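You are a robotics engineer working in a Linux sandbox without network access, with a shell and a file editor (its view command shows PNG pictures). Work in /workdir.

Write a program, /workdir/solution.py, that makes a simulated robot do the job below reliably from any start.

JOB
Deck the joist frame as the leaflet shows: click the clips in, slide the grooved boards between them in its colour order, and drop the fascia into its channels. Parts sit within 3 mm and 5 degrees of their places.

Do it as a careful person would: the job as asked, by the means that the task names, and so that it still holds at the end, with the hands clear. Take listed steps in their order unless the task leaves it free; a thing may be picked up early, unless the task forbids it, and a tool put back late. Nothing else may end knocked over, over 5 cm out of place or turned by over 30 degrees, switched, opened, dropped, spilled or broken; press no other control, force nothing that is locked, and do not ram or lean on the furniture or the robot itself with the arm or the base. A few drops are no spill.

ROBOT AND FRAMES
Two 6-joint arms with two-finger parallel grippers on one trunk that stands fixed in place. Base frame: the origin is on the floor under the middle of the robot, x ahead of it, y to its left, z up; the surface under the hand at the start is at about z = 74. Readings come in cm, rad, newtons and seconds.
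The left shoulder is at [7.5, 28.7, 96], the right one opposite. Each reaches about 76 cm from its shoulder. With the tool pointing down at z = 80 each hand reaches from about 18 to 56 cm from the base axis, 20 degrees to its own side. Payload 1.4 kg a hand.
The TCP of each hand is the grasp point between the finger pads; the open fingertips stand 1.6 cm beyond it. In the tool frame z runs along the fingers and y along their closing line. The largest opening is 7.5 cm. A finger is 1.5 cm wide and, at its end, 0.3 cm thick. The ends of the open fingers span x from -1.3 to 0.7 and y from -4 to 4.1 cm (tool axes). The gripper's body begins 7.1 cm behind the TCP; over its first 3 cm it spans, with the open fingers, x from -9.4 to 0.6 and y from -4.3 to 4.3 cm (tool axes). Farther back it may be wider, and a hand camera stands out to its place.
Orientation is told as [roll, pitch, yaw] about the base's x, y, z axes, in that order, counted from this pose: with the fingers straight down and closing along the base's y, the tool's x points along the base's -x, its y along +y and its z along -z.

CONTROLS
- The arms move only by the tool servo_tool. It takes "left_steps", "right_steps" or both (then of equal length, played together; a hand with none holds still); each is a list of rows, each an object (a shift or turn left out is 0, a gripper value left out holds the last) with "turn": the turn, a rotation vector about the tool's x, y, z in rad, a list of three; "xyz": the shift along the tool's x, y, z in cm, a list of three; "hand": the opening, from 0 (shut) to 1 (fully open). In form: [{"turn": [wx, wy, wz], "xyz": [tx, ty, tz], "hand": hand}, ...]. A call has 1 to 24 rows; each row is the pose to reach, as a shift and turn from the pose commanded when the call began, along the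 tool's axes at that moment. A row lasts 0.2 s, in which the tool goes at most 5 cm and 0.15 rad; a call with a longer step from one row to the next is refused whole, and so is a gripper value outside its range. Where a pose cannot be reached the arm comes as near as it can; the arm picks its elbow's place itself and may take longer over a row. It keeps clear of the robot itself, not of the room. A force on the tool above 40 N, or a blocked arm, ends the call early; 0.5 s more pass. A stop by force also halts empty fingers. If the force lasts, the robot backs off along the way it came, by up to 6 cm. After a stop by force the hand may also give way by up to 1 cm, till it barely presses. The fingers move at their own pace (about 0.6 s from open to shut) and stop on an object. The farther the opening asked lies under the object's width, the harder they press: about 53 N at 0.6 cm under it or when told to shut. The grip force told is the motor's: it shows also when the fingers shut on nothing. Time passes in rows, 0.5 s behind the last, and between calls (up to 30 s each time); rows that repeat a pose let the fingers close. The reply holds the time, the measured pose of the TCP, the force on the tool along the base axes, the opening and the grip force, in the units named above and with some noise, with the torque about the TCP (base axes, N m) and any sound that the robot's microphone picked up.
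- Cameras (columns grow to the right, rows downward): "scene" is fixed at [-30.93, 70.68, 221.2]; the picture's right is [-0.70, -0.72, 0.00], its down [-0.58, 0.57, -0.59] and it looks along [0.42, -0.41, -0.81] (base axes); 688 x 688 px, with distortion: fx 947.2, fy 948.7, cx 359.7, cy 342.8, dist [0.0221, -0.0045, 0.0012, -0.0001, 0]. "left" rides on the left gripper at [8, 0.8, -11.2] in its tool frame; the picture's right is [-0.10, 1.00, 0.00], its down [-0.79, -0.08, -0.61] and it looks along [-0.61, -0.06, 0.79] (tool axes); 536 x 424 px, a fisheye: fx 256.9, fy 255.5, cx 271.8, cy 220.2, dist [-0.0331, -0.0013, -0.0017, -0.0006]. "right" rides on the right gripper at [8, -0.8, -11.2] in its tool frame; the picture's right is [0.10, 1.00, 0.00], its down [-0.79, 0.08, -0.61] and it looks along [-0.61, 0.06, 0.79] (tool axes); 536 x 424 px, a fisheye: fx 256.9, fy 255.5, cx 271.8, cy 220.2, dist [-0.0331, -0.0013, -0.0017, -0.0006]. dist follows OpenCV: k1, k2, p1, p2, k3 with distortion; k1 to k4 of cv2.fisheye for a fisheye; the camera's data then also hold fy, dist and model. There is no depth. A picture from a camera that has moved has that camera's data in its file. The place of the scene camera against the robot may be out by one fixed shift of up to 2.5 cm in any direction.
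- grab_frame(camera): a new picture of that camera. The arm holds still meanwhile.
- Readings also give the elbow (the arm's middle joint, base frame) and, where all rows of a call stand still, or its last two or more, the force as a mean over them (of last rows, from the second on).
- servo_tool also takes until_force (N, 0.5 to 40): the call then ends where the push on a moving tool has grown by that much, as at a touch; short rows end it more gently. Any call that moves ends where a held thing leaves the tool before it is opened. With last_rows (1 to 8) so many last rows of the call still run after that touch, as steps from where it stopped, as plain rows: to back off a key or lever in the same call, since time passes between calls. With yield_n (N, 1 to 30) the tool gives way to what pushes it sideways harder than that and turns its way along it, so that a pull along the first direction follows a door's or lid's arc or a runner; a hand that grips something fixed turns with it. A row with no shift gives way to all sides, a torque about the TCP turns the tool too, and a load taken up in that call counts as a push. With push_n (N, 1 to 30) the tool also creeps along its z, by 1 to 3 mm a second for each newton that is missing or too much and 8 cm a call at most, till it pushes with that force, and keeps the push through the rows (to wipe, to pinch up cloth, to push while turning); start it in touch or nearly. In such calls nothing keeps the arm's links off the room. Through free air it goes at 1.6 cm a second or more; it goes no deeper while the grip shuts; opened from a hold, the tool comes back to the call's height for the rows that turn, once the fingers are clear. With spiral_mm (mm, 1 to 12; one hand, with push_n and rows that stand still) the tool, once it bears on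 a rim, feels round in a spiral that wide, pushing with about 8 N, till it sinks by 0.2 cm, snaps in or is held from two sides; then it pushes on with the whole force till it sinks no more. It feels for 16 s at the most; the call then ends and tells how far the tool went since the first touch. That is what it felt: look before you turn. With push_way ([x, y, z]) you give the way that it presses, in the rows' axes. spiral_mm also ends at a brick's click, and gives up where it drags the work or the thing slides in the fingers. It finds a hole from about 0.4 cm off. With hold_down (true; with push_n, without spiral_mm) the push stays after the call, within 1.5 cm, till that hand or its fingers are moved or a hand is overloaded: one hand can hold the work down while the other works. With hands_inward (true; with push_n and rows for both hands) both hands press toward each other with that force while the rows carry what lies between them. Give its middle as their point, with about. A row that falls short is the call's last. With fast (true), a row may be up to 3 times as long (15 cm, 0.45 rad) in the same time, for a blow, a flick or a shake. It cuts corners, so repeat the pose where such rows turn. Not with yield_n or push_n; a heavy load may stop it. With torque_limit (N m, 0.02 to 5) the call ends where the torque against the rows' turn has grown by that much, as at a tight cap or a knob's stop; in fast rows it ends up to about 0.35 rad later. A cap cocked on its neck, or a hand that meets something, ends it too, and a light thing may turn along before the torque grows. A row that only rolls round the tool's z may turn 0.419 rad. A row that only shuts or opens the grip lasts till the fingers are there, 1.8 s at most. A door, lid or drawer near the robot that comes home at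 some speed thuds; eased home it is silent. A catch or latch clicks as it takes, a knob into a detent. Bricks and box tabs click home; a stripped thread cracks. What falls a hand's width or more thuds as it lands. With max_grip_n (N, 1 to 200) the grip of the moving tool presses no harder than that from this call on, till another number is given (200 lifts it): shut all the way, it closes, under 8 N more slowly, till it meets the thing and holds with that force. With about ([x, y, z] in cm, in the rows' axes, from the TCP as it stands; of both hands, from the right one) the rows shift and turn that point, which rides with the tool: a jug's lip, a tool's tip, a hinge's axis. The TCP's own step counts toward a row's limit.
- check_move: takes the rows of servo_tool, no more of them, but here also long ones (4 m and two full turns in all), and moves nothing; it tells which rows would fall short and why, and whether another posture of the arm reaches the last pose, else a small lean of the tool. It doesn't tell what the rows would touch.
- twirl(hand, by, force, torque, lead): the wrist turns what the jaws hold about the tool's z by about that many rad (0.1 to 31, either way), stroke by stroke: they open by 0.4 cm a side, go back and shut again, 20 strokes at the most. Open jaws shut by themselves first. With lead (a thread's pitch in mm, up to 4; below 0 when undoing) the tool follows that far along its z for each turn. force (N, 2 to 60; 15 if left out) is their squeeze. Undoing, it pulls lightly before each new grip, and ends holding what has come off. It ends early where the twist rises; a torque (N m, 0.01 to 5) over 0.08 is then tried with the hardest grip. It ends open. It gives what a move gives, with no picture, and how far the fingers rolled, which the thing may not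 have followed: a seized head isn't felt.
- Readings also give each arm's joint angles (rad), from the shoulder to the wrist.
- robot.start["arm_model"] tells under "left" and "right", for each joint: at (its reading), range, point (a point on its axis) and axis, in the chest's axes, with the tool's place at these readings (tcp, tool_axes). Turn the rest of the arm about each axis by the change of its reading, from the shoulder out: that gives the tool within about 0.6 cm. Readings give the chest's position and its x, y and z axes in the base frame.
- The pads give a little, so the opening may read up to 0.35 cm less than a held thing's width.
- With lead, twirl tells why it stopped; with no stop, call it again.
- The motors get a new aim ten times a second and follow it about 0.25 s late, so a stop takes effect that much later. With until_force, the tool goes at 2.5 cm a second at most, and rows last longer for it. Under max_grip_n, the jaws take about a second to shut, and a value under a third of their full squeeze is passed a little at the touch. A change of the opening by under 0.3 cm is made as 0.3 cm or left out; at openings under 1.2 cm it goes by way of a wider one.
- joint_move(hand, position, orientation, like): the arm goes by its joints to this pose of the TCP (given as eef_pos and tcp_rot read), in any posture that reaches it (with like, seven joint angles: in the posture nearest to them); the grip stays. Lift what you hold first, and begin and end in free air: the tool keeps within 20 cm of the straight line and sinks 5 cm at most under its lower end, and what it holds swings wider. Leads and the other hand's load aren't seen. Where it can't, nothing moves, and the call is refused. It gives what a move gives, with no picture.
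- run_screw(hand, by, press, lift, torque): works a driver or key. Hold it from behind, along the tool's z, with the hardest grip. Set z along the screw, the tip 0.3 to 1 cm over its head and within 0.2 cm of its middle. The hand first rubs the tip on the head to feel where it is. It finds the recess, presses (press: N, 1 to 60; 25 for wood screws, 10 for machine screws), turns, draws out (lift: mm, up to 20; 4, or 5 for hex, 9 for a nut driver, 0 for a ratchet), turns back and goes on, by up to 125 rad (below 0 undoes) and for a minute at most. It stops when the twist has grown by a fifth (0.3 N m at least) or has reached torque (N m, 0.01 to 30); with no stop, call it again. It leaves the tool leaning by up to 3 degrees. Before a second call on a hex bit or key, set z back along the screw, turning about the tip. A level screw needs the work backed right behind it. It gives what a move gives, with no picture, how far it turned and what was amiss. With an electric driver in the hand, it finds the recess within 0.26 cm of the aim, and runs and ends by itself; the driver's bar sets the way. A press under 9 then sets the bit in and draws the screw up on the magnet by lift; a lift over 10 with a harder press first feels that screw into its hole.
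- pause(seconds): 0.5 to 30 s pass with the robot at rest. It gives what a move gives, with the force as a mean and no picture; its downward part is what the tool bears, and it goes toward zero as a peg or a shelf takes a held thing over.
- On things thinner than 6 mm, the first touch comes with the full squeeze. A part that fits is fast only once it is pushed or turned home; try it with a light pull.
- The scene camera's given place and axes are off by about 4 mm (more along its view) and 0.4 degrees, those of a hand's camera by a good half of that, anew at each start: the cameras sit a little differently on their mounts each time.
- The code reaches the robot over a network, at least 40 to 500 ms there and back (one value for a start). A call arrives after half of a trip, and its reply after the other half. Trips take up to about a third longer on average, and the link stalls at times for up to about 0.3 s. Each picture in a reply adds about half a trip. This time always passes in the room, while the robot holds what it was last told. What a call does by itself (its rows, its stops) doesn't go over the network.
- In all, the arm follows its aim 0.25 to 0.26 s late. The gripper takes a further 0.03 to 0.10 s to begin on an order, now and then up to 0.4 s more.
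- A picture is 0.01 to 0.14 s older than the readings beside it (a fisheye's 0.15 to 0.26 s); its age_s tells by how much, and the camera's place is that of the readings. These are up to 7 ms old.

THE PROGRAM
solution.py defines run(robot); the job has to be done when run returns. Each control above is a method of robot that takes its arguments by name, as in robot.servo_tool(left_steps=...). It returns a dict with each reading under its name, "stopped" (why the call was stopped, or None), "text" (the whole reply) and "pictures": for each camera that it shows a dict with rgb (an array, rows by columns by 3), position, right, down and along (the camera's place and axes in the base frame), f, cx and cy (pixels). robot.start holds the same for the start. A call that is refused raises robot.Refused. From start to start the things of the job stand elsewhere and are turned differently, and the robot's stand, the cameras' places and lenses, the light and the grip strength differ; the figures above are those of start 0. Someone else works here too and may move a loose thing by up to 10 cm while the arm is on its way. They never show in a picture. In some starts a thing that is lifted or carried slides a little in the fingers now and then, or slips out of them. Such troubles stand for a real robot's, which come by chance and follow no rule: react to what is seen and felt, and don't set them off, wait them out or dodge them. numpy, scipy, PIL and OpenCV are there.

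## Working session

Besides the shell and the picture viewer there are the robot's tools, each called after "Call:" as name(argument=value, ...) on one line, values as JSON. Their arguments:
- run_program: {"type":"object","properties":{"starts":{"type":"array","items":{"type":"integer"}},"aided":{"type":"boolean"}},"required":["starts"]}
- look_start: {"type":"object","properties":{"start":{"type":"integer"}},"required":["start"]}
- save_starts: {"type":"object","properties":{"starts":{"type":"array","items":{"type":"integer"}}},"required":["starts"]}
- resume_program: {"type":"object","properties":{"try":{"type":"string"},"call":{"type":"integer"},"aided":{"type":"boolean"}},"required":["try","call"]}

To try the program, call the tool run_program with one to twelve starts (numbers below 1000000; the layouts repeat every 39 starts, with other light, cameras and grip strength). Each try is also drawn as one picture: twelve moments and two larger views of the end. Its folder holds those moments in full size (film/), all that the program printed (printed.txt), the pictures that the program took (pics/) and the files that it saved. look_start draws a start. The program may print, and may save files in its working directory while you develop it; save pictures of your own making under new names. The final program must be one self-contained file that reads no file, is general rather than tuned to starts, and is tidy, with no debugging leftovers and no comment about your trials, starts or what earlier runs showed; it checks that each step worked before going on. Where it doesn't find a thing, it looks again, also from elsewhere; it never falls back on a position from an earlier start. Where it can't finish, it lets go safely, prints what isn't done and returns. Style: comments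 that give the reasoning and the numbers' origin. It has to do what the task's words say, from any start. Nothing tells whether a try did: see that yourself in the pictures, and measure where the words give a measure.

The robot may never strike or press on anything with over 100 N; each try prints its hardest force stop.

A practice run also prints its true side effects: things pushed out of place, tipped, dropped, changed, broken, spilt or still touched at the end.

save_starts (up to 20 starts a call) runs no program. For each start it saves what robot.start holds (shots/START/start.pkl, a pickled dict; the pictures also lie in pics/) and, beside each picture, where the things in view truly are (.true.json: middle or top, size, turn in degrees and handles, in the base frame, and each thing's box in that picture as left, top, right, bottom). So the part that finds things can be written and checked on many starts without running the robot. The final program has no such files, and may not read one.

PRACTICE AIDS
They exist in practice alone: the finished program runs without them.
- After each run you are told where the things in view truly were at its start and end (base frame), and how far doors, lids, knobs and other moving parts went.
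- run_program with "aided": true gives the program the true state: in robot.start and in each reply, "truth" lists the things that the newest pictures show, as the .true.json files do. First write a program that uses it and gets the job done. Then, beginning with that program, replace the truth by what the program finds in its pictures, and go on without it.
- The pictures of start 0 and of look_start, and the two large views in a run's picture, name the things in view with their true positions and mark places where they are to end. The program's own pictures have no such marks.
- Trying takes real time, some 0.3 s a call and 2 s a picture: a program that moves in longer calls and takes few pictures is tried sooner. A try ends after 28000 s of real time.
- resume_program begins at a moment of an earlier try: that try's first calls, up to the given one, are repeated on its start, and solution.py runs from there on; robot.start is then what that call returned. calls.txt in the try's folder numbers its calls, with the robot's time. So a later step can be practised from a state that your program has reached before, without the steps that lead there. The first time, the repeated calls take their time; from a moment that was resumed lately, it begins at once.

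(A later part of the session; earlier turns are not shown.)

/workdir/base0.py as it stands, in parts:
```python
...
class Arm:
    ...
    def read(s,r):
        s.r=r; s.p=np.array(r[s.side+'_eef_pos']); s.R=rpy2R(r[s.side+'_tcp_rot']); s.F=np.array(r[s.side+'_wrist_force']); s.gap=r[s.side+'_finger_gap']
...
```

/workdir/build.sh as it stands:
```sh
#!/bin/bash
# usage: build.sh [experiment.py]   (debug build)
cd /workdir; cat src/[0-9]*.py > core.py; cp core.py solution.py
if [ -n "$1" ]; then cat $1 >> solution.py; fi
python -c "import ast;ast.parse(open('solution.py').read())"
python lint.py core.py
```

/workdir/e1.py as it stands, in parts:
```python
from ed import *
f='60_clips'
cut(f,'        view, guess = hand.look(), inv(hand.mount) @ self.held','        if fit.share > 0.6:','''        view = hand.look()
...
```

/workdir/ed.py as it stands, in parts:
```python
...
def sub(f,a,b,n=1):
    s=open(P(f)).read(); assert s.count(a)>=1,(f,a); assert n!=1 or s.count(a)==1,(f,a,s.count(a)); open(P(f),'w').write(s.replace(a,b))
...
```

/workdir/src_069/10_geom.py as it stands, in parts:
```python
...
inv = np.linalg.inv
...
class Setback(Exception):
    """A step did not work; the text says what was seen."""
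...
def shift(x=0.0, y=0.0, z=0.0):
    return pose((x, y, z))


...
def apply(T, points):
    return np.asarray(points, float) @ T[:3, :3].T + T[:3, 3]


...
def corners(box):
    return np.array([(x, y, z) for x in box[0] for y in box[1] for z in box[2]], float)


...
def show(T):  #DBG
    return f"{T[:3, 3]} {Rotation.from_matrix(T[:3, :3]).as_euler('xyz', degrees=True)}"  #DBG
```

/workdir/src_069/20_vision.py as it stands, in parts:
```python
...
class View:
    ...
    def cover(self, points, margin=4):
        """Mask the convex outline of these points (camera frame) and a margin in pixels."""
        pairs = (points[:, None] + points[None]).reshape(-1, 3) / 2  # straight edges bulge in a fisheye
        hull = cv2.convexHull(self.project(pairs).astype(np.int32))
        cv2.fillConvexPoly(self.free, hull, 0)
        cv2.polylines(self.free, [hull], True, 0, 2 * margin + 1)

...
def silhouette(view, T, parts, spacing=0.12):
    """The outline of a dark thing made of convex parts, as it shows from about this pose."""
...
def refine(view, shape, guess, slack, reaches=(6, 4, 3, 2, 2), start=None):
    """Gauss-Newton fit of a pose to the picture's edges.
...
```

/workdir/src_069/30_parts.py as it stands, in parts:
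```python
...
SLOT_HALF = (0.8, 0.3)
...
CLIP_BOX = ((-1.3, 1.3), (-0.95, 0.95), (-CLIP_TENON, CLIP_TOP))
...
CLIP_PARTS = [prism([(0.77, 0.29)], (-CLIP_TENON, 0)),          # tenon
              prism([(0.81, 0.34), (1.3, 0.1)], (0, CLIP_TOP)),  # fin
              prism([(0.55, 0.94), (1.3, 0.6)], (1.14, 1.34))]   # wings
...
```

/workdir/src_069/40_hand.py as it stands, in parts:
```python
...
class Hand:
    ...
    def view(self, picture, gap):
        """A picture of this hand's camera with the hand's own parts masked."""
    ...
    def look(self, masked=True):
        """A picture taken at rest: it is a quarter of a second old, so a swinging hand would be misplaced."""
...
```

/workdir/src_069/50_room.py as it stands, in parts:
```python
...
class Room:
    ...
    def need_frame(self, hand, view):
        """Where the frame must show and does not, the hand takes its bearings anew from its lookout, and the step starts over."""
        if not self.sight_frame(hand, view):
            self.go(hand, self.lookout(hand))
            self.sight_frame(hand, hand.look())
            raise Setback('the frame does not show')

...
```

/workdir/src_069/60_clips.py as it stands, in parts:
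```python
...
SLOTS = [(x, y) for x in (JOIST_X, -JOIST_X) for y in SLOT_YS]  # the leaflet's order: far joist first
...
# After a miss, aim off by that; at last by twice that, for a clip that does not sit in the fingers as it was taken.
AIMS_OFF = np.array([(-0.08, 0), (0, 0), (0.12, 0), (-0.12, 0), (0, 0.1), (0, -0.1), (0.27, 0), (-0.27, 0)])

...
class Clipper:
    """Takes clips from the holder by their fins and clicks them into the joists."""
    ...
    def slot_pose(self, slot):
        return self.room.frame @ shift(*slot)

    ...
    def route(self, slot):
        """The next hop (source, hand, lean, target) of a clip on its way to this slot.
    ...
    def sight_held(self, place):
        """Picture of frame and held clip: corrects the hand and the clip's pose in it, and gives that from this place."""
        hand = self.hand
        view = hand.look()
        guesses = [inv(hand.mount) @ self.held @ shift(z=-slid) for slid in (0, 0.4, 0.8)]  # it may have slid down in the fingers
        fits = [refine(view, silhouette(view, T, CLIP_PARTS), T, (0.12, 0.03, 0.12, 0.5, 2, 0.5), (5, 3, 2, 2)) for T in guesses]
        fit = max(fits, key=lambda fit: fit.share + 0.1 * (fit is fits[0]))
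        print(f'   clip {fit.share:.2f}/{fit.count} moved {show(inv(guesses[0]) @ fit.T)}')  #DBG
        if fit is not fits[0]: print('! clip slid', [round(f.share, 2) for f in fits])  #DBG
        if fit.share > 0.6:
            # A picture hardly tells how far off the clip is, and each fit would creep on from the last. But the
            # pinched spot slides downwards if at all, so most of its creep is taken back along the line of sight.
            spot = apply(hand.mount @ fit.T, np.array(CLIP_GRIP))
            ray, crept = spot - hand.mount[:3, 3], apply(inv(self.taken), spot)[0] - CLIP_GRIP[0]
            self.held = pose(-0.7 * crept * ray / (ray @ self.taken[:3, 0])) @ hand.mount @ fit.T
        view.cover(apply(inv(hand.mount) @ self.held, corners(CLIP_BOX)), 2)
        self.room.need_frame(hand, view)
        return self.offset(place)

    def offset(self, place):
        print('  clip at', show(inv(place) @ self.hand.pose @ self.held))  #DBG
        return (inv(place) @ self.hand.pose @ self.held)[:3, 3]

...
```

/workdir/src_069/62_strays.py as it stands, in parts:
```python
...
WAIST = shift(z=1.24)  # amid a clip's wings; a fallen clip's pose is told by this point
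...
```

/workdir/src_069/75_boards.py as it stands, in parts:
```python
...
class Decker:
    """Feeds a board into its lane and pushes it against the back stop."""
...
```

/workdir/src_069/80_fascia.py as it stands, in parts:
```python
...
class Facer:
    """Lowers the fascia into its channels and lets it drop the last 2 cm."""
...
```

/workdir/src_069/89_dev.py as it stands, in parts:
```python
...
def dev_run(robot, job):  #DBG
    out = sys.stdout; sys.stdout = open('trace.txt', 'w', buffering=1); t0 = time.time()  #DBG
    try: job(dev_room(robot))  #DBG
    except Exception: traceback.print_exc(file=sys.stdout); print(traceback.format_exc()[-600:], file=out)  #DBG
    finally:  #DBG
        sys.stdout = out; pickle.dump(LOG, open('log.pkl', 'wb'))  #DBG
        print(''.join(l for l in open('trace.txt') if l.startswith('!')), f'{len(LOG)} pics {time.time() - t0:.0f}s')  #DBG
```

View /workdir/v/a.png

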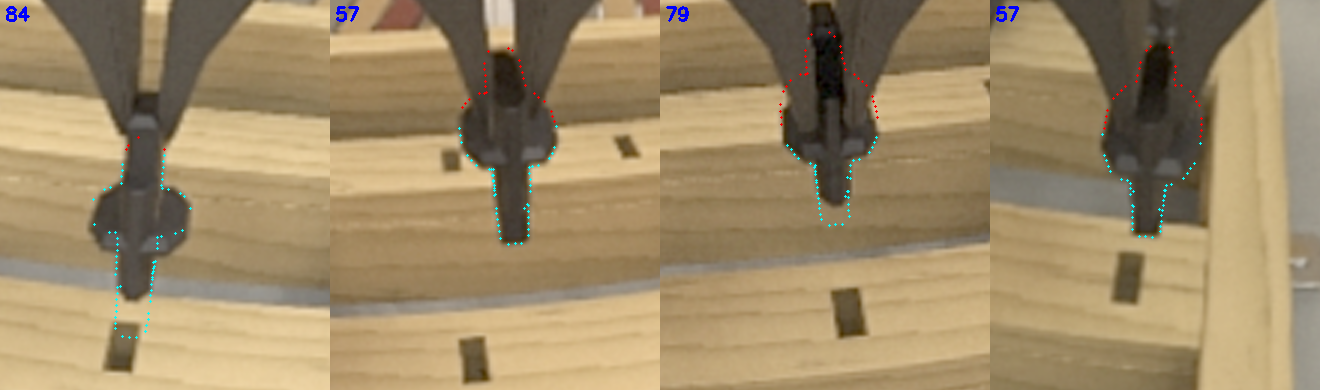

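```bash
cd /workdir && cp -r src src_070 && cat ed.py && python3 - <<'E'
from ed import sub
s=open('src/60_clips.py').read()
a=s.index("        hand = self.hand\n        view = hand.look()\n        guesses"); b=s.index("        return self.offset(place)\n")
new='''        hand, view = self.hand, self.hand.look()
        free = view.free.copy()
        view.cover(apply(inv(hand.mount) @ self.held, corners(CLIP_BOX)), 2)
        self.room.need_frame(hand, view)
        view.free = free
        for slot in SLOTS:  # a slot is as dark as the clip, and would seem to lengthen the tenon before it
            view.cover(apply(inv(hand.camera) @ self.slot_pose(slot), corners([(-h, h) for h in SLOT_HALF] + [[0]])), 3)
        # One picture hardly tells how far off the clip is or how it leans, so each fit starts from its pose as it was
        # taken, or slid down from there.
        guesses = [inv(hand.mount) @ self.taken @ shift(z=-slid) for slid in (0, 0.4, 0.8)]
        fits = [refine(view, silhouette(view, T, CLIP_PARTS), T, (0.12, 0.03, 0.12, 0.5, 0.5, 0.5), (5, 3, 2, 2)) for T in guesses]
        fit = max(fits, key=lambda fit: fit.share + 0.1 * (fit is fits[0]))
        print(f'   clip {fit.share:.2f}/{fit.count} moved {show(inv(guesses[0]) @ fit.T)}')  #DBG
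        if fit is not fits[0]: print('! clip slid', [round(f.share, 2) for f in fits])  #DBG
        if fit.share > 0.6:
            self.held = hand.mount @ fit.T
'''
open('src/60_clips.py','w').write(s[:a]+new+s[b:])
sub('60_clips','AIMS_OFF = np.array([(-0.08, 0), (0, 0), (0.12, 0)','AIMS_OFF = np.array([(-0.05, 0), (0, 0), (0.14, 0)')
E
sed -n '1,104p' src/62_strays.py; grep -n "def corners" -A4 src/10_geom.py
```

```text
def P(f): return 'src/'+(f if f.endswith('.py') else f+'.py')
def sub(f,a,b,n=1):
    s=open(P(f)).read(); assert s.count(a)>=1,(f,a); assert n!=1 or s.count(a)==1,(f,a,s.count(a)); open(P(f),'w').write(s.replace(a,b))
def cut(f,a,z,b):
    """replace from start of a up to (not including) z"""
    s=open(P(f)).read(); assert s.count(a)==1,(f,a,s.count(a)); i=s.index(a); j=s.index(z,i+1) if z else len(s); open(P(f),'w').write(s[:i]+b+s[j:])
# ---------------------------------------------------------------------------
# A clip that has fallen
# ---------------------------------------------------------------------------

WAIST = shift(z=1.24)  # amid a clip's wings; a fallen clip's pose is told by this point
CLIP_POINTS = np.vstack(CLIP_PARTS) - WAIST[:3, 3]
PINCH = shift(-0.2, 0, 1.1)  # where the pads hold a waist, 7 mm from their tips (tool axes)
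# A clip lies flat on its tenon and a wing's tip or on an end, or it stands either way up.
LYING = [spin(roll=74), spin(roll=-74), spin(pitch=90), spin(pitch=-90)]
RESTS = LYING + [spin(), spin(roll=180)]
UPRIGHTS = [spin(), spin(pitch=12), spin(pitch=-12)]  # tipped lengthwise, it rights itself from 23 degrees


def clip_colour(view):
    """Log brightness, and how far each pixel has a clip's colour: dark, and less yellow than wood in the shade."""
    green, red, yellow = np.moveaxis(cv2.GaussianBlur(shade(view.colour), (0, 0), 0.8), -1, 0)
    yellow = yellow - 0.3 * np.maximum(-1.2 - green, 0)  # its darkest sides take on the wood's glow
    return green, np.clip((-0.3 - green) / 0.25, 0, 1) * np.clip((0.32 - yellow) / 0.1, 0, 1) * (red < 0.35)


def dark_spots(sights, within):
    """Places at which each (view, camera) shows a clip's colour, darker than anything 2.6 cm round it; the plainest first."""
    ring = (abs(norm(np.mgrid[-7:8, -7:8], axis=0) - 2.6 / CELL) < 0.6).astype(np.uint8)
    heights = TABLE + np.arange(1, 10, 0.8)
    merits = np.ones((len(heights), *GRID.shape[:2])) * within
    for view, camera in sights:
        image = np.dstack(clip_colour(view)) * view.free[..., None]
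        for merit, height in zip(merits, heights):
            green, own = cv2.split(cv2.GaussianBlur(view.from_above(image, camera, height)[0], (0, 0), 1.3))
            merit *= np.clip(cv2.erode(green, ring) - green, 0, 0.6) * own
    while merits.max() > 0.15 ** len(sights):
        level, *cell = np.unravel_index(merits.argmax(), merits.shape)
        print('   spot', GRID[tuple(cell)], heights[level], merits.max() ** (1 / len(sights)))  #DBG
        yield np.r_[GRID[tuple(cell)], heights[level]]
        merits[:, norm(GRID - GRID[tuple(cell)], axis=2) < 3] = 0


def edge_flux(view, distance):
    """An image whose sum over a region is the length of its outline that lies on steps from black to brighter.

    That is the divergence of the steps' directions. Other colours within the region count against it.
    """
    free = view.shows(distance * view.rays(np.indices(view.free.shape)[::-1].reshape(2, -1).T)).reshape(view.free.shape)
    green, own = clip_colour(view)
    slope = np.array(np.gradient(green))
    slope *= cv2.dilate(own, np.ones((5, 5))) * free / (norm(slope, axis=0) + 0.04)
    return np.gradient(slope[0], axis=0) + np.gradient(slope[1], axis=1) + (0.12 * own - 0.1) * free


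def at_rest(T, floor):
    """The nearest pose in which a clip rests on a floor of this height."""
    rest = max(RESTS, key=lambda rest: rest[2, :3] @ T[2, :3])
    return shift(*T[:2, 3], floor - (CLIP_POINTS @ rest[2, :3]).min()) @ spin(yaw=heading(T @ rest.T)) @ rest


def match_clip(sights, guess, slack, floor=None):
    """The pose in which a clip's silhouettes best fit these sights, and the share of their outlines that lies on edges.

    Poses are drawn from the slack (cm, degrees), then ever closer round the best ones; given a floor, only such as rest on it.
    """
    # What hides a clip is at least its own half length nearer.
    fluxes = [edge_flux(view, norm((guess - camera)[:3, 3]) - 1.5) for view, camera in sights]
    ends = np.cumsum([len(part) for part in CLIP_PARTS])[:-1]
    spread, draw, best = np.repeat([slack[0], np.radians(slack[1])], 3), np.random.default_rng(0).normal, guess[None]
    for most, count, keep in ((np.inf, 4000, 100), (0.3, 2500, 40), (0.15, 1500, 10), (0.07, 800, 4), (0.03, 400, 1)):  # cm and rad
        steps = draw(size=(count, 6)) * np.minimum(spread, most)
        tries = [*best, *map(nudged, itertools.cycle(best), steps)]
        tries = np.array(tries if floor is None else [at_rest(T, floor) for T in tries])
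        merits, outlines = np.zeros((2, len(tries)))
        for (view, camera), flux in zip(sights, fluxes):
            seen = inv(camera) @ tries
            pixels = view.project(CLIP_POINTS @ seen[:, :3, :3].transpose(0, 2, 1) + seen[:, None, :3, 3])
            for k, flat in enumerate(np.clip(np.round(pixels), 0, np.array(flux.shape[::-1]) - 1).astype(np.int32)):
                (left, top), (right, bottom) = flat.min(0), flat.max(0) + 1
                mask = np.zeros((bottom - top, right - left), np.uint8)
                for part in np.split(flat - (left, top), ends):
                    cv2.fillConvexPoly(mask, cv2.convexHull(part), 1)
                merits[k] += (mask * flux[top:bottom, left:right]).sum()
                outlines[k] += cv2.arcLength(cv2.convexHull(flat), True) + 1
        order = np.argsort(-merits)[:keep]
        best = tries[order]
    print(f'   match {merits[order[0]] / outlines[order[0]]:.2f} {show(best[0])} tilt {tilt(best[0]):.0f}')  #DBG
    LOG[-1].setdefault('fits', []).append((best[0], [camera for _, camera in sights]))  #DBG
    return best[0], merits[order[0]] / outlines[order[0]]


def cheapest(options, extra, bound=np.inf):
    """Of (cost, *option) tuples, the cheapest with its `extra` added. That is slow to reckon, but never negative."""
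    best = (bound, None)
    for cost, *option in sorted(options, key=lambda option: option[0]):
        if cost < best[0]:
            best = min(best, (cost + extra(*option), option), key=lambda pair: pair[0])
    return best


def awkwardness(tool):
    """What this attitude of the hand costs close over the table: beyond these leans its body or its camera touches."""
    lean = np.degrees(np.arctan2(-tool[2, 0], -tool[2, 2]))
    return ((lean - 10) / 30) ** 2 + 10 * abs(tool[2, 1]) if -42 < lean < 49 and abs(tool[2, 1]) < 0.35 else np.inf


@functools.lru_cache
def hand_surface(mirror, gap):
    """Points (tool axes) along the fingers' edges, and every 2 cm or less through the body, the wrist and the camera."""
78:def corners(box):
79-    return np.array([(x, y, z) for x in box[0] for y in box[1] for z in box[2]], float)
80-
81-
82-def grown(box, margin):
```

```bash
cd /workdir && python3 - <<'E'
from ed import sub
sub('60_clips',"""        else:
            raise Setback('the clip does not find its slot')
""","""        else:
            if (hand, slot) in self.failures:  # it may not sit in the fingers as it seems to
                self.gleaner.adopt(hand, self.held, self.origin)
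                self.patience = 2
            self.failures.append((hand, slot))
            raise Setback('the clip does not find its slot')
""")
sub('60_clips',"""            source, hand, lean, self.target = self.route(slot)
""","""            gleaner.hand = None
            source, hand, lean, self.target = self.route(slot)
""")
sub('60_clips',"# (hand, slot) for each clip that did not click,","# (hand, slot) for each clip that did not go in,")
sub('62_strays','''    def unload(self):
        """Set a clip that is held by its waist on the free table, in the pose from which it is easiest to go on."""
''','''    def adopt(self, hand, held, origin):
        """Take over a clip that this hand took by its fin at `origin`, to set it down and take it anew."""
        self.hand, self.held, self.askew, self.barred = hand, held @ WAIST, False, [(hand, origin)]

    def unload(self):
        """Set the held clip on the free table, in the pose from which it is easiest to go on."""
''')
sub('62_strays',"  # while it is held by its waist","  # while it is held only to be set down again")
E
cat > x9.py <<'E'
def run(robot):
    global AIMS_OFF
    good, plain, n = AIMS_OFF, Clipper.set, [0]
    which = SLOTS[int(robot.start['left_eef_pos'][0] * 100) % 8]
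    def wrong(self, slot, click):
        global AIMS_OFF
        bad = slot == which and click and n[0] < 2
        n[0] += bad
        AIMS_OFF = np.array([(0.0, 0.45)]) if bad else good
        return plain(self, slot, click)
    Clipper.set = wrong
    Decker.lay = lambda self: None
    Facer.fit = lambda self: None
    print(which)
    dev_run(robot, work)
E
./build.sh x9.py
```

```text
(no output)
```

Call:
run_program(starts=[1034,283,284,285,286,287,288,289], aided=true)

```text
start 1034: the program ran to its end; ended at 487 s after 230 calls; force stops 0; side effects: none; picture: runs/072_start1034/film.png
truly, at the start (base frame, cm): grey grooved board middle [45.9, 26.6, 75.2], turned -93.0 degrees; beige grooved board middle [45.3, 35.7, 75.2], turned -91.0 degrees; red grooved board middle [25.7, 22.2, 75.2], turned 13.0 degrees; white fascia board middle [24.2, -18.5, 77.7], turned -92.0 degrees; black deck clip middle [34.1, -15.7, 76.6], turned -99.0 degrees; black deck clip middle [33.5, -19.5, 76.6], turned -99.0 degrees; black deck clip middle [32.9, -23.2, 76.6], turned -99.0 degrees; black deck clip middle [32.3, -27.0, 76.6], turned -99.0 degrees; black deck clip middle [39.0, -16.5, 76.6], turned -99.0 degrees; black deck clip middle [38.4, -20.2, 76.6], turned -99.0 degrees; black deck clip middle [37.9, -24.0, 76.6], turned -99.0 degrees; black deck clip middle [37.3, -27.7, 76.6], turned -99.0 degrees; clip holder middle [35.7, -21.7, 75.0], turned -99.0 degrees; deck leaflet middle [69.5, 9.2, 87.3], turned -85.0 degrees
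truly, at the end (base frame, cm): grey grooved board middle [45.9, 26.6, 75.2], turned -93.0 degrees; beige grooved board middle [45.3, 35.7, 75.2], turned -91.0 degrees; red grooved board middle [25.7, 22.2, 75.2], turned 13.0 degrees; white fascia board middle [24.2, -18.5, 77.7], turned -92.0 degrees; black deck clip middle [48.2, 14.6, 79.6], turned -90.0 degrees; black deck clip middle [38.2, 8.2, 79.6], turned -90.0 degrees; black deck clip middle [38.2, 1.8, 79.6], turned -90.0 degrees; black deck clip middle [38.2, -4.6, 79.6], turned -90.0 degrees; black deck clip middle [48.2, 8.2, 79.6], turned -90.0 degrees; black deck clip middle [48.2, 1.8, 79.6], turned -90.0 degrees; black deck clip middle [48.2, -4.6, 79.6], turned -91.0 degrees; black deck clip middle [38.2, 14.6, 79.6], turned 91.0 degrees; clip holder middle [35.3, -21.7, 75.0], turned -99.0 degrees; orange border piece middle [37.2, 53.9, 75.1], turned -1.0 degrees; folded blue t-shirt middle [34.7, -60.2, 77.1], turned -89.0 degrees; folded blue t-shirt middle [35.0, -59.8, 75.0], turned -91.0 degrees
(-5.0, 9.6)
! rim
! 61.6 223.6 the clip does not find its slot
! rim
! 61.6 243.7 the clip does not find its slot
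!GLEAN [-18.  -5.  -3.] 0 left 1.7 False [  0. -25. -89.] [0]
! []
 71 pics 509s

start 283: the program ran to its end; ended at 592 s after 330 calls; force stops 0; side effects: none; picture: runs/072_start283/film.png
truly, at the start (base frame, cm): grey grooved board middle [63.1, 26.1, 75.2], turned -89.0 degrees; beige grooved board middle [64.3, 37.8, 75.2], turned -87.0 degrees; red grooved board middle [42.9, 31.8, 75.2], turned 172.0 degrees; white fascia board middle [34.9, -22.7, 77.7], turned -86.0 degrees; black deck clip middle [46.3, -18.6, 76.6], turned -71.0 degrees; black deck clip middle [47.6, -22.2, 76.6], turned -71.0 degrees; black deck clip middle [48.8, -25.8, 76.6], turned -71.0 degrees; black deck clip middle [50.0, -29.4, 76.6], turned -71.0 degrees; black deck clip middle [51.0, -17.0, 76.6], turned -71.0 degrees; black deck clip middle [52.3, -20.6, 76.6], turned -71.0 degrees; black deck clip middle [53.5, -24.2, 76.6], turned -71.0 degrees; black deck clip middle [54.8, -27.8, 76.6], turned -71.0 degrees; clip holder middle [50.5, -23.2, 75.0], turned -71.0 degrees
truly, at the end (base frame, cm): grey grooved board middle [63.1, 26.1, 75.2], turned -89.0 degrees; beige grooved board middle [64.3, 37.8, 75.2], turned -87.0 degrees; red grooved board middle [42.9, 31.8, 75.2], turned 172.0 degrees; white fascia board middle [34.9, -22.7, 77.7], turned -86.0 degrees; black deck clip middle [63.2, 14.6, 79.6], turned -90.0 degrees; black deck clip middle [63.2, 8.2, 79.6], turned -90.0 degrees; black deck clip middle [63.2, -4.6, 79.6], turned -90.0 degrees; black deck clip middle [53.2, 14.6, 79.6], turned -90.0 degrees; black deck clip middle [53.2, 8.2, 79.6], turned -90.0 degrees; black deck clip middle [53.2, 1.8, 79.6], turned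 -90.0 degrees; black deck clip middle [53.2, -4.6, 79.6], turned -90.0 degrees; black deck clip middle [63.2, 1.8, 79.6], turned -91.0 degrees; clip holder middle [49.8, -23.6, 75.0], turned -71.0 degrees; orange border piece middle [52.2, 53.9, 75.1], turned -1.0 degrees
(-5.0, 3.2)
! rim
! 410.7 387.4 the clip does not find its slot
! rim
! 427.9 387.4 the clip does not find its slot
!GLEAN [-19.  -0.  -3.] 0 right 1.7 False [  0. -45.   1.] [0]
! []
 99 pics 602s

start 284: the program ran to its end; ended at 664 s after 339 calls; force stops 0; side effects: none; picture: runs/072_start284/film.png
truly, at the start (base frame, cm): grey grooved board middle [63.3, 19.1, 75.2], turned -89.0 degrees; beige grooved board middle [62.1, 28.2, 75.2], turned -77.0 degrees; red grooved board middle [40.1, 16.9, 75.2], turned 21.0 degrees; white fascia board middle [38.3, -32.1, 77.7], turned -67.0 degrees; black deck clip middle [51.4, -29.6, 76.6], turned -89.0 degrees; black deck clip middle [51.5, -33.4, 76.6], turned -89.0 degrees; black deck clip middle [51.6, -37.2, 76.6], turned -89.0 degrees; black deck clip middle [51.7, -41.0, 76.6], turned -89.0 degrees; black deck clip middle [56.4, -29.5, 76.6], turned -89.0 degrees; black deck clip middle [56.5, -33.3, 76.6], turned -89.0 degrees; black deck clip middle [56.6, -37.1, 76.6], turned -89.0 degrees; black deck clip middle [56.7, -40.9, 76.6], turned -89.0 degrees; clip holder middle [54.0, -35.3, 75.0], turned -89.0 degrees
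truly, at the end (base frame, cm): grey grooved board middle [63.3, 19.1, 75.2], turned -89.0 degrees; beige grooved board middle [62.1, 28.2, 75.2], turned -77.0 degrees; red grooved board middle [40.1, 16.9, 75.2], turned 21.0 degrees; white fascia board middle [38.3, -32.1, 77.7], turned -67.0 degrees; black deck clip middle [63.2, 4.6, 79.6], turned -90.0 degrees; black deck clip middle [63.2, -1.8, 79.6], turned 89.0 degrees; black deck clip middle [63.2, -14.6, 79.6], turned -90.0 degrees; black deck clip middle [53.2, -14.6, 79.6], turned -90.0 degrees; black deck clip middle [63.2, -8.2, 79.6], turned -91.0 degrees; black deck clip middle [53.2, 4.6, 79.6], turned -90.0 degrees; black deck clip middle [53.2, -1.8, 79.6], turned -91.0 degrees; black deck clip middle [53.2, -8.2, 79.6], turned -91.0 degrees; clip holder middle [53.4, -35.0, 75.0], turned -89.0 degrees; orange border piece middle [52.2, 43.9, 75.1], turned -1.0 degrees; brown border piece middle [52.2, 50.5, 75.1], turned 1.0 degrees
(5.0, 3.2)
! rim
! 93.0 138.5 the clip does not find its slot
! rim
! 93.0 149.8 the clip does not find its slot
!GLEAN [-19.   2.  -4.] 74 left 4 False [   0.  -38. -103.] [74]
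!GLEAN [-22.  -0.  -3.] 0 left 1.7 False [  0. -30. -31.] [0]
! rim
! []
 97 pics 626s

start 285: the program ran to its end; ended at 695 s after 312 calls; force stops 0; side effects: none; picture: runs/072_start285/film.png
truly, at the start (base frame, cm): grey grooved board middle [68.7, 27.1, 75.2], turned -94.0 degrees; beige grooved board middle [59.2, 36.4, 75.2], turned -79.0 degrees; red grooved board middle [34.8, 27.7, 75.2], turned -10.0 degrees; white fascia board middle [40.2, -30.4, 77.7], turned -111.0 degrees; black deck clip middle [50.8, -21.1, 76.6], turned -92.0 degrees; black deck clip middle [50.7, -24.9, 76.6], turned -92.0 degrees; black deck clip middle [50.6, -28.7, 76.6], turned -92.0 degrees; black deck clip middle [50.4, -32.5, 76.6], turned -92.0 degrees; black deck clip middle [55.8, -21.3, 76.6], turned -92.0 degrees; black deck clip middle [55.7, -25.1, 76.6], turned -92.0 degrees; black deck clip middle [55.6, -28.9, 76.6], turned -92.0 degrees; black deck clip middle [55.4, -32.7, 76.6], turned -92.0 degrees; folded blue t-shirt middle [44.8, -60.2, 77.1], turned -89.0 degrees; folded blue t-shirt middle [45.1, -59.8, 75.0], turned -91.0 degrees; clip holder middle [53.1, -26.9, 75.0], turned -92.0 degrees
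truly, at the end (base frame, cm): grey grooved board middle [68.7, 27.1, 75.2], turned -94.0 degrees; beige grooved board middle [59.2, 36.4, 75.2], turned -79.0 degrees; red grooved board middle [34.8, 27.7, 75.2], turned -10.0 degrees; white fascia board middle [40.2, -30.4, 77.7], turned -111.0 degrees; black deck clip middle [48.2, -4.6, 79.6], turned -90.0 degrees; black deck clip middle [48.2, 1.8, 79.6], turned -90.0 degrees; black deck clip middle [48.2, 8.2, 79.6], turned -90.0 degrees; black deck clip middle [58.2, 14.6, 79.6], turned -90.0 degrees; black deck clip middle [58.2, 8.2, 79.6], turned -90.0 degrees; black deck clip middle [58.2, 1.8, 79.6], turned -91.0 degrees; black deck clip middle [58.2, -4.6, 79.6], turned -90.0 degrees; black deck clip middle [48.2, 14.6, 79.6], turned -90.0 degrees; clip holder middle [52.4, -27.0, 75.0], turned -91.0 degrees; orange border piece middle [47.2, 53.9, 75.1], turned -1.0 degrees; folded blue t-shirt middle [44.8, -60.2, 77.1], turned -89.0 degrees; folded blue t-shirt middle [45.1, -59.8, 75.0], turned -91.0 degrees
(-5.0, 9.6)
! rim
! rim
! 340.1 314.6 the clip does not find its slot
! rim
! 352.2 314.6 the clip does not find its slot
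!GLEAN [-18.   2.  -4.] 74 left 4 False [  0. -38. -91.] [74]
!GLEAN [-18.  -0.  -3.] 0 left 1.7 False [  0. -30. -29.] [0]
! 545.9 549.4 the clip holder has been moved
! []
 92 pics 706s

start 286: the program ran to its end; ended at 442 s after 202 calls; force stops 0; side effects: none; picture: runs/072_start286/film.png
truly, at the start (base frame, cm): grey grooved board middle [50.6, 25.6, 75.2], turned -83.0 degrees; beige grooved board middle [59.9, 35.4, 75.2], turned 99.0 degrees; red grooved board middle [29.3, 20.9, 75.2], turned 29.0 degrees; white fascia board middle [28.4, -20.6, 77.7], turned -98.0 degrees; black deck clip middle [45.2, -15.1, 76.6], turned -127.0 degrees; black deck clip middle [42.9, -18.1, 76.6], turned -127.0 degrees; black deck clip middle [40.7, -21.2, 76.6], turned -127.0 degrees; black deck clip middle [38.4, -24.2, 76.6], turned -127.0 degrees; black deck clip middle [49.2, -18.1, 76.6], turned -127.0 degrees; black deck clip middle [46.9, -21.1, 76.6], turned -127.0 degrees; black deck clip middle [44.7, -24.2, 76.6], turned -127.0 degrees; black deck clip middle [42.4, -27.2, 76.6], turned -127.0 degrees; clip holder middle [43.8, -21.1, 75.0], turned -127.0 degrees
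truly, at the end (base frame, cm): grey grooved board middle [50.6, 25.6, 75.2], turned -83.0 degrees; beige grooved board middle [59.9, 35.4, 75.2], turned 99.0 degrees; red grooved board middle [29.3, 20.9, 75.2], turned 29.0 degrees; white fascia board middle [28.4, -20.6, 77.7], turned -98.0 degrees; black deck clip middle [53.2, 14.6, 79.6], turned -89.0 degrees; black deck clip middle [53.2, 1.8, 79.6], turned -90.0 degrees; black deck clip middle [53.2, -4.6, 79.6], turned -90.0 degrees; black deck clip middle [43.2, 8.2, 79.6], turned -89.0 degrees; black deck clip middle [53.2, 8.2, 79.6], turned -90.0 degrees; black deck clip middle [43.2, 14.6, 79.6], turned -90.0 degrees; black deck clip middle [43.2, 1.8, 79.6], turned -90.0 degrees; black deck clip middle [43.2, -4.6, 79.6], turned -90.0 degrees; clip holder middle [43.3, -21.1, 75.0], turned -127.0 degrees; orange border piece middle [42.2, 53.9, 75.1], turned -1.0 degrees; folded blue t-shirt middle [39.8, -60.2, 77.1], turned -89.0 degrees; folded blue t-shirt middle [40.1, -59.8, 75.0], turned -91.0 degrees
(5.0, 9.6)
! rim
! 41.9 14.1 the clip does not find its slot
! rim
! 54.3 14.1 the clip does not find its slot
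!GLEAN [-18.   0.  -3.] 0 left 1.7 False [ -0. -30. -60.] [0]
! []
 63 pics 464s

start 287: the program ran to its end; ended at 940 s after 397 calls; force stops 0; side effects: none; picture: runs/072_start287/film.png
truly, at the start (base frame, cm): grey grooved board middle [45.2, 26.1, 75.2], turned -90.0 degrees; beige grooved board middle [57.8, 35.4, 75.2], turned -102.0 degrees; red grooved board middle [27.1, 19.8, 75.2], turned 11.0 degrees; white fascia board middle [20.4, -14.8, 77.7], turned -87.0 degrees; black deck clip middle [40.1, -14.4, 76.6], turned -104.0 degrees; black deck clip middle [39.2, -18.1, 76.6], turned -104.0 degrees; black deck clip middle [38.3, -21.8, 76.6], turned -104.0 degrees; black deck clip middle [37.4, -25.5, 76.6], turned -104.0 degrees; black deck clip middle [44.9, -15.6, 76.6], turned -104.0 degrees; black deck clip middle [44.0, -19.3, 76.6], turned -104.0 degrees; black deck clip middle [43.1, -23.0, 76.6], turned -104.0 degrees; black deck clip middle [42.3, -26.7, 76.6], turned -104.0 degrees; clip holder middle [41.2, -20.5, 75.0], turned -104.0 degrees; deck leaflet middle [71.8, 3.8, 87.3], turned -90.0 degrees; folded blue t-shirt middle [34.7, -60.2, 77.1], turned -89.0 degrees; folded blue t-shirt middle [35.0, -59.8, 75.0], turned -91.0 degrees
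truly, at the end (base frame, cm): grey grooved board middle [45.2, 26.1, 75.2], turned -90.0 degrees; beige grooved board middle [57.8, 35.4, 75.2], turned -102.0 degrees; red grooved board middle [27.1, 19.8, 75.2], turned 11.0 degrees; white fascia board middle [20.4, -14.8, 77.7], turned -87.0 degrees; black deck clip middle [48.2, 14.6, 79.6], turned -90.0 degrees; black deck clip middle [48.2, 8.2, 79.6], turned -90.0 degrees; black deck clip middle [18.3, 9.3, 74.8], turned -34.0 degrees; black deck clip middle [48.2, -4.6, 79.6], turned -90.0 degrees; black deck clip middle [48.2, 1.8, 79.6], turned -90.0 degrees; black deck clip middle [38.2, 14.6, 79.6], turned -90.0 degrees; black deck clip middle [38.2, 8.2, 79.6], turned -90.0 degrees; black deck clip middle [38.2, 1.8, 79.6], turned -90.0 degrees; clip holder middle [40.3, -20.1, 75.0], turned -103.0 degrees; orange border piece middle [37.2, 53.9, 75.1], turned -1.0 degrees; folded blue t-shirt middle [34.7, -60.2, 77.1], turned -89.0 degrees; folded blue t-shirt middle [35.0, -59.8, 75.0], turned -91.0 degrees
(5.0, -3.2)
! rim
! 59.9 130.8 the clip does not find its slot
! rim
! 59.9 144.2 the clip does not find its slot
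!GLEAN [-18.  -0.  -3.] 0 left 1.7 False [   0.  -30. -119.] [0]
! 263.8 223.9 the fingers missed the fallen clip
!GLEAN [-25.   4.  -4.] 74 right 4 False [  0.  33. -34.] [74]
! 322.6 329.6 the right arm was stopped on its way
! rim
!GLEAN [-24.   4.  -4.] 74 left 4 False [ -0.  33. -31.] [74]
! 612.9 584.5 the left arm was stopped on its way
!GLEAN [-24.   4.  -4.] 74 right 4 False [ -0.  33. -35.] [74]
! 659.1 666.0 the right arm was stopped on its way
!GLEAN [-24.   4.  -4.] 74 left 4 False [  0.  33. -34.] [74]
! 699.0 693.2 the left arm was stopped on its way
!GLEAN [-24.   4.  -4.] 74 right 4 False [  0.  33. -35.] [74]
! 750.3 757.2 the right arm was stopped on its way
!GLEAN [-24.   4.  -4.] 74 left 4 False [ -0.  33. -34.] [74]
! 787.2 769.9 the left arm was stopped on its way
! 907.5 934.1 the fallen clip is nowhere to be seen
! ['clip 8']
 135 pics 835s

start 288: the program ran to its end; ended at 468 s after 215 calls; force stops 0; side effects: none; picture: runs/072_start288/film.png
truly, at the start (base frame, cm): grey grooved board middle [52.3, 16.8, 75.2], turned -98.0 degrees; beige grooved board middle [52.1, 29.4, 75.2], turned -89.0 degrees; red grooved board middle [25.5, 16.5, 75.2], turned -30.0 degrees; white fascia board middle [20.8, -22.6, 77.7], turned -100.0 degrees; black deck clip middle [33.5, -28.6, 76.6], turned -63.0 degrees; black deck clip middle [35.3, -31.9, 76.6], turned -63.0 degrees; black deck clip middle [37.0, -35.3, 76.6], turned -63.0 degrees; black deck clip middle [38.7, -38.7, 76.6], turned -63.0 degrees; black deck clip middle [38.0, -26.3, 76.6], turned -63.0 degrees; black deck clip middle [39.7, -29.7, 76.6], turned -63.0 degrees; black deck clip middle [41.5, -33.1, 76.6], turned -63.0 degrees; black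 deck clip middle [43.2, -36.4, 76.6], turned -63.0 degrees; clip holder middle [38.4, -32.5, 75.0], turned -63.0 degrees; deck leaflet middle [66.4, -14.4, 87.3], turned -98.0 degrees
truly, at the end (base frame, cm): grey grooved board middle [52.3, 16.8, 75.2], turned -98.0 degrees; beige grooved board middle [52.1, 29.4, 75.2], turned -89.0 degrees; red grooved board middle [25.5, 16.5, 75.2], turned -30.0 degrees; white fascia board middle [20.8, -22.6, 77.7], turned -100.0 degrees; black deck clip middle [48.2, 4.6, 79.6], turned -90.0 degrees; black deck clip middle [48.2, -1.8, 79.6], turned -90.0 degrees; black deck clip middle [48.2, -8.2, 79.6], turned -90.0 degrees; black deck clip middle [48.2, -14.6, 79.6], turned -90.0 degrees; black deck clip middle [38.2, 4.6, 79.6], turned -90.0 degrees; black deck clip middle [38.2, -1.8, 79.6], turned -90.0 degrees; black deck clip middle [38.2, -8.2, 79.6], turned 90.0 degrees; black deck clip middle [38.2, -14.6, 79.6], turned -90.0 degrees; clip holder middle [38.0, -32.7, 75.0], turned -63.0 degrees; orange border piece middle [37.2, 43.9, 75.1], turned -1.0 degrees; brown border piece middle [37.2, 50.5, 75.1], turned 1.0 degrees; orange border piece middle [53.2, 43.9, 75.1], turned -1.0 degrees
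(-5.0, -3.2)
! rim
! 15.3 265.2 the clip does not find its slot
! rim
! 15.3 281.6 the clip does not find its slot
!GLEAN [-18.  -0.  -3.] 0 left 1.7 False [   0.  -30. -119.] [0]
! []
 68 pics 483s

start 289: the program ran to its end; ended at 399 s after 203 calls; force stops 0; side effects: none; picture: runs/072_start289/film.png
truly, at the start (base frame, cm): grey grooved board middle [65.9, 17.6, 75.2], turned -80.0 degrees; beige grooved board middle [57.1, 28.8, 75.2], turned -91.0 degrees; red grooved board middle [36.0, 13.6, 75.2], turned 161.0 degrees; white fascia board middle [32.4, -34.8, 77.7], turned -88.0 degrees; black deck clip middle [41.5, -30.0, 76.6], turned -56.0 degrees; black deck clip middle [43.7, -33.2, 76.6], turned -56.0 degrees; black deck clip middle [45.8, -36.3, 76.6], turned -56.0 degrees; black deck clip middle [47.9, -39.5, 76.6], turned -56.0 degrees; black deck clip middle [45.7, -27.2, 76.6], turned -56.0 degrees; black deck clip middle [47.8, -30.4, 76.6], turned -56.0 degrees; black deck clip middle [49.9, -33.5, 76.6], turned -56.0 degrees; black deck clip middle [52.1, -36.7, 76.6], turned -56.0 degrees; clip holder middle [46.8, -33.3, 75.0], turned -56.0 degrees
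truly, at the end (base frame, cm): grey grooved board middle [65.9, 17.6, 75.2], turned -80.0 degrees; beige grooved board middle [57.1, 28.8, 75.2], turned -91.0 degrees; red grooved board middle [36.0, 13.6, 75.2], turned 161.0 degrees; white fascia board middle [32.4, -34.8, 77.7], turned -88.0 degrees; black deck clip middle [58.2, -1.8, 79.6], turned -90.0 degrees; black deck clip middle [58.2, -8.2, 79.6], turned -90.0 degrees; black deck clip middle [58.2, -14.6, 79.6], turned -90.0 degrees; black deck clip middle [48.2, 4.6, 79.6], turned -90.0 degrees; black deck clip middle [48.2, -1.8, 79.6], turned -90.0 degrees; black deck clip middle [48.2, -8.2, 79.6], turned -90.0 degrees; black deck clip middle [58.2, 4.6, 79.6], turned -91.0 degrees; black deck clip middle [48.2, -14.6, 79.6], turned -90.0 degrees; clip holder middle [46.1, -33.3, 75.0], turned -55.0 degrees; orange border piece middle [47.2, 43.9, 75.1], turned -1.0 degrees; brown border piece middle [47.2, 50.5, 75.1], turned 1.0 degrees; brown border piece middle [47.2, 57.1, 75.1], turned 1.0 degrees
(5.0, -3.2)
! rim
! 13.4 115.9 the clip does not find its slot
! rim
! 13.4 130.1 the clip does not find its slot
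!GLEAN [-19.  -0.  -3.] 0 right 1.7 False [  0. -30.   0.] [0]
! []
 65 pics 453s
```

```bash
cd /workdir && T=runs/072_start287/trace.txt; n=$(grep -n '^PUT' $T | head -1 | cut -d: -f1); m=$(grep -n 'stopped on its way' $T | head -1 | cut -d: -f1); sed -n "${n},${m}p" $T | grep -v "board\|holder\|fascia\|   at \[\|spot\|   pic" | cut -c1-260
```

```text
PUT 10.026709147651038 [-18.     0.    -2.45] [ 0.   12.   60.08] | [25.24  4.84 78.57] [ -0.09 -18.4   59.97]
   r t=178.9 n=19 at [25.64  4.82 84.33] lag [ 0.39 -0.01  0.76] F [ 0.5 -0.3  0.6] gap 0.55/51  
   frame 0.97/239 offset [-0.    0.35 -0.05] twist [ 0.71 -1.79  1.77]
   r t=181.3 n=5 at [25.3   4.97 80.58] lag [0.45 0.12 0.77] F [-0.5  0.3  0.2] gap 0.55/52  
   frame 0.97/198 offset [ 0.    0.38 -0.08] twist [ 0.64 -1.83  1.78]
   r t=183.3 n=3 at [25.19  4.9  79.56] lag [0.41 0.18 0.76] F [-0.8 -0.4  0.3] gap 0.55/51  
   r t=185.6 n=7 at [25.18  4.85 78.57] lag [0.4  0.13 1.16] F [-0.1 -0.6  2.8] gap 0.55/51  
   r t=187.3 n=3 at [25.15  4.78 78.33] lag [0.37 0.06 0.92] F [-0.6 -1.   1.2] gap 1.96/0  
   r t=190.3 n=11 at [25.05  4.61 83.41] lag [ 0.27 -0.11  0.  ] F [-0.2 -0.3 -0.8] gap 1.96/0  
   r t=194.8 n=16 at [ 30.95 -27.03 102.05] lag [-0.05 -0.03  0.05] F [ 1.1 -0.2  0.9] gap 1.96/0  
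   r t=196.7 n=3 at [ 30.96 -27.08 102.06] lag [-0.04 -0.08  0.06] F [-0.7  0.1 -0.8] gap 7.51/0  
   l t=199.3 n=9 at [ 30.72  27.13 101.91] lag [-0.28  0.13 -0.09] F [-0.6  0.1 -2.6] gap 1.66/0  
   l t=201.2 n=3 at [ 30.78  27.11 101.94] lag [-0.22  0.11 -0.06] F [ 0.1 -0.7  0.7] gap 7.47/0  
   frame 0.98/299 offset [ 0.08 -0.14  0.34] twist [-1.14 -2.93 -0.47]
   frame 0.99/294 offset [0.   0.19 0.22] twist [ 0.   -2.23  1.89]
   l t=205.8 n=9 at [ 27.97  45.12 102.18] lag [-0.03  0.12  0.18] F [-1.5 -1.  -0.7] gap 7.47/0  
   r t=207.3 n=3 at [ 30.96 -27.16 102.28] lag [-0.04 -0.16  0.28] F [-0.5  0.3 -0.3] gap 7.51/0  
   frame 0.99/294 offset [0.01 0.17 0.26] twist [-0.06 -2.15  1.98]
   r t=210.9 n=9 at [ 36.1  -10.21 102.42] lag [ 0.1  -0.21  0.42] F [-0.5 -0.8 -0.9] gap 7.51/0  
   frame 1.00/300 offset [-0.12  0.37  0.1 ] twist [ 0.37 -1.79  1.65]
   r t=215.5 n=13 at [ 37.86 -40.05 100.17] lag [-0.14 -0.05  0.17] F [-0.4  0.8 -0.2] gap 7.51/0  
   frame 1.00/167 offset [-0.47  0.22  0.26] twist [-1.   -2.69  1.37]
   r t=219.6 n=11 at [ 28.24 -22.15  90.45] lag [ 0.24 -0.15  0.45] F [0.4 0.9 0.8] gap 7.51/0  
   frame 1.00/177 offset [ 0.36  0.14 -0.3 ] twist [ 1.31 -2.6   1.54]
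OVERLOOK [25.37  5.01 76.55] 0.25 left (5, 0)
   r t=223.9 n=12 at [ 27.9  -45.   102.27] lag [-0.1  -0.    0.27] F [ 0.6  0.7 -1. ] gap 7.51/0  
   l t=228.5 n=19 at [28.08  0.43 89.56] lag [-0.02  0.37 -0.21] F [-1.3  1.7  0.1] gap 7.47/0  
   frame 1.00/187 offset [-0.06 -0.68 -0.08] twist [-2.   -1.77 -0.08]
   l t=231.1 n=5 at [27.75  8.17 89.47] lag [-0.35  0.11 -0.3 ] F [ 0.2 -0.5  0.4] gap 7.47/0  
   frame 0.98/133 offset [-0.11 -0.69  0.04] twist [-2.04 -1.97 -0.31]
   match 0.95 [25.15  4.55 76.44] [ 0.    0.   61.47] tilt 0
   match 0.94 [25.14  4.57 76.43] [  -0.55    0.72 -119.79] tilt 1
   match 0.40 [33.24 16.5  75.3 ] [ 85.73 -90.     0.  ] tilt 90
   match 0.45 [32.57 16.05 76.58] [ 59.93  62.47 -45.58] tilt 77
   match 0.33 [ 40.15 -46.87  76.44] [ 0.    0.   15.54] tilt 0
   match 0.77 [ 39.45 -44.01  78.01] [-151.35  -62.37  171.5 ] tilt 114
!GLEAN [-18.  -0.  -3.] 0 left 1.7 False [   0.  -30. -119.] [0]
   l t=242.2 n=14 at [26.24  6.56 88.32] lag [-0.17  0.36 -0.38] F [ 2.1 -1.  -0.2] gap 1.7/0  
   l t=245.9 n=14 at [25.21  5.53 84.9 ] lag [-0.24  0.42 -0.1 ] F [-0.2 -0.4  0.7] gap 1.7/0  
   l t=247.2 n=2 at [25.33  5.19 84.87] lag [-0.36  0.5  -0.22] F [ 0.6 -0.6  1.3] gap 1.7/0  
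   frame 0.91/93 offset [-0.03 -0.74  0.03] twist [-2.2  -2.09 -0.19]
   match 1.03 [24.87  3.98 75.77] [-0.68 -2.69 60.25] tilt 3
   l t=250.4 n=6 at [25.72  4.93 81.05] lag [-0.15  0.37 -0.06] F [ 0.2 -0.2  0.3] gap 1.7/0  
   l t=251.6 n=2 at [25.55  5.05 80.82] lag [-0.11  0.36 -0.12] F [-0.4 -0.6  0.7] gap 1.7/0  
   frame 0.90/88 offset [-0.01 -0.81  0.04] twist [-2.07 -2.1  -0.16]
   match -0.18 [23.4   3.05 78.02] [ -0.2  -12.12  53.56] tilt 12
   l t=254.1 n=2 at [25.42  5.13 80.22] lag [-0.19  0.43 -0.08] F [ 0.5 -0.5  1.1] gap 1.7/0  
   frame 0.92/85 offset [ 0.   -0.81  0.06] twist [-2.05 -2.07 -0.17]
   match -0.18 [23.28  3.67 77.91] [-3.84 -5.83 54.69] tilt 7
   l t=256.7 n=3 at [25.53  5.01 78.41] lag [-0.17  0.38 -0.06] F [-0.4  0.2  1.5] gap 1.7/0  
   l t=258.0 n=2 at [25.52  5.01 78.41] lag [-0.18  0.38 -0.06] F [ 0.3 -0.4  0.7] gap 1.7/0  
   l t=259.7 n=3 at [25.51  5.01 78.36] lag [-0.19  0.38 -0.11] F [0.6 0.  0.2] gap 0.0/38  
   l t=261.4 n=3 at [25.41  5.08 78.28] lag [-0.29  0.45 -0.19] F [0.5 0.9 0.5] gap 1.7/0  
   l t=263.8 n=8 at [25.37  5.08 84.7 ] lag [-0.33  0.45 -0.39] F [0.9 0.1 0.1] gap 1.7/0  
Setback: the fingers missed the fallen clip.
! 263.8 223.9 the fingers missed the fallen clip
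   l t=268.0 n=14 at [28.43 17.48 94.77] lag [-0.12  0.01 -0.28] F [-0.1 -1.9 -1.7] gap 1.7/0  
   l t=271.5 n=13 at [ 30.98  26.95 101.83] lag [-0.02 -0.05 -0.17] F [-0.3  0.7 -0.6] gap 1.7/0  
   l t=273.4 n=3 at [ 31.    27.13 101.94] lag [ 0.    0.13 -0.06] F [ 0.  -0.1 -0.3] gap 7.51/0  
   r t=276.0 n=9 at [ 30.95 -27.07 102.42] lag [-0.05 -0.07  0.42] F [ 0.1 -1.1 -0.3] gap 7.51/0  
   frame 0.97/299 offset [ 0.08 -0.12  0.3 ] twist [-1.12 -2.87 -0.59]
   frame 0.99/294 offset [-0.02  0.14  0.2 ] twist [ 0.   -2.27  1.65]
OVERLOOK [25.15  4.55 76.44] 0.75 left (5, -30)
   r t=280.0 n=9 at [ 27.94 -45.05 102.14] lag [-0.06 -0.05  0.14] F [-0.2  0.7 -1.4] gap 7.51/0  
   l t=283.7 n=14 at [26.98 -1.09 89.4 ] lag [-0.07  0.55 -0.26] F [-0.9  1.7  0.6] gap 7.51/0  
   frame 1.00/213 offset [-0.12 -0.74 -0.12] twist [-2.23 -1.53  0.02]
   l t=286.4 n=6 at [26.72  6.64 89.39] lag [-0.33  0.28 -0.28] F [ 0.3 -1.3 -0.5] gap 7.51/0  
   frame 0.97/219 offset [-0.19 -0.77 -0.05] twist [-2.18 -1.72 -0.33]
   match 0.85 [18.99  8.98 74.95] [74.    0.   55.71] tilt 74
   match 0.85 [18.97  8.99 75.04] [71.95 -2.34 56.4 ] tilt 72
OVERLOOK [18.99  8.98 74.95] 0.25 left (5, 0)
   l t=292.0 n=8 at [21.53  4.5  87.93] lag [-0.2   0.47 -0.24] F [ 1.3 -0.8 -0.8] gap 7.51/0  
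   frame 1.00/60 offset [-0.06 -1.05 -0.14] twist [-1.66 -1.6   0.75]
   l t=294.5 n=5 at [21.51 12.15 88.07] lag [-0.22  0.12 -0.1 ] F [ 0.1 -0.7 -0.4] gap 7.51/0  
   frame 0.96/113 offset [-0.15 -0.71  0.  ] twist [-2.29 -2.12 -0.2 ]
   match 0.03 [ 34.94 -43.09  76.44] [ 0.    0.   24.88] tilt 0
   match 0.80 [ 36.72 -39.99  79.19] [-133.49  -64.2   165.99] tilt 107
   match -0.27 [ 34.42 -40.94  74.95] [  74.      0.   -160.77] tilt 74
   match 0.77 [ 33.95 -35.01  81.29] [-96.84  20.8   92.53] tilt 96
   match 0.46 [ 38.39 -47.98  76.44] [ 0.    0.   10.49] tilt 0
   match 0.77 [ 36.32 -42.27  78.45] [-96.93  44.86 118.23] tilt 95
OVERLOOK [26.37  5.01 75.  ] 0.75 left (5, 30)
   l t=304.9 n=9 at [29.19  1.83 87.9 ] lag [-0.02  0.27 -0.32] F [-0.7  0.1  0.6] gap 7.51/0  
   frame 1.00/175 offset [-0.06 -0.67  0.06] twist [-2.07 -1.84  0.06]
   l t=307.4 n=5 at [29.14  9.72 87.87] lag [-0.07  0.16 -0.35] F [ 0.  -0.5  0.5] gap 7.51/0  
   frame 0.98/233 offset [-0.09 -0.68  0.14] twist [-1.75 -2.14 -0.23]
   match 1.02 [18.92  8.95 74.95] [74.    0.   55.44] tilt 74
   match 1.03 [18.9   9.01 74.88] [74.68 -1.98 55.48] tilt 75
OVERLOOK [18.92  8.95 74.95] 0.5 left (-10, 0)
   l t=313.1 n=9 at [24.86  4.51 86.84] lag [-0.12  0.51 -0.17] F [-0.1 -0.2  0.2] gap 7.51/0  
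   frame 1.00/36 BAD offset [-0.09 -0.68  0.14] twist [-1.75 -2.14 -0.23]
   l t=315.6 n=5 at [24.69 12.29 86.75] lag [-0.29  0.29 -0.26] F [ 1.7 -1.8  0.4] gap 7.51/0  
   frame 0.93/46 offset [ 0.4  -0.68  0.1 ] twist [-2.   -0.46 -0.01]
   match 0.96 [18.85  9.02 74.95] [74.    0.   56.19] tilt 74
   match 1.00 [18.86  9.02 76.08] [71.34 -3.93 56.59] tilt 71
!GLEAN [-25.   4.  -4.] 74 right 4 False [  0.  33. -34.] [74]
   l t=322.6 n=15 at [ 27.98  45.1  102.17] lag [-0.02  0.1   0.17] F [-0.9 -1.1 -0.1] gap 7.51/0  
   r t=327.7 n=24 at [19.67  8.82 87.56] lag [0.46 0.04 2.56] F [-2.9 -1.6  0.5] gap 4.0/0  ["right hand out of reach, approached as far as the arm can: row 21 (row 21: the arm would meet the robot's body; short by 0.4 cm and 0.0 rad)"]
Setback: the right arm was stopped on its way.
```

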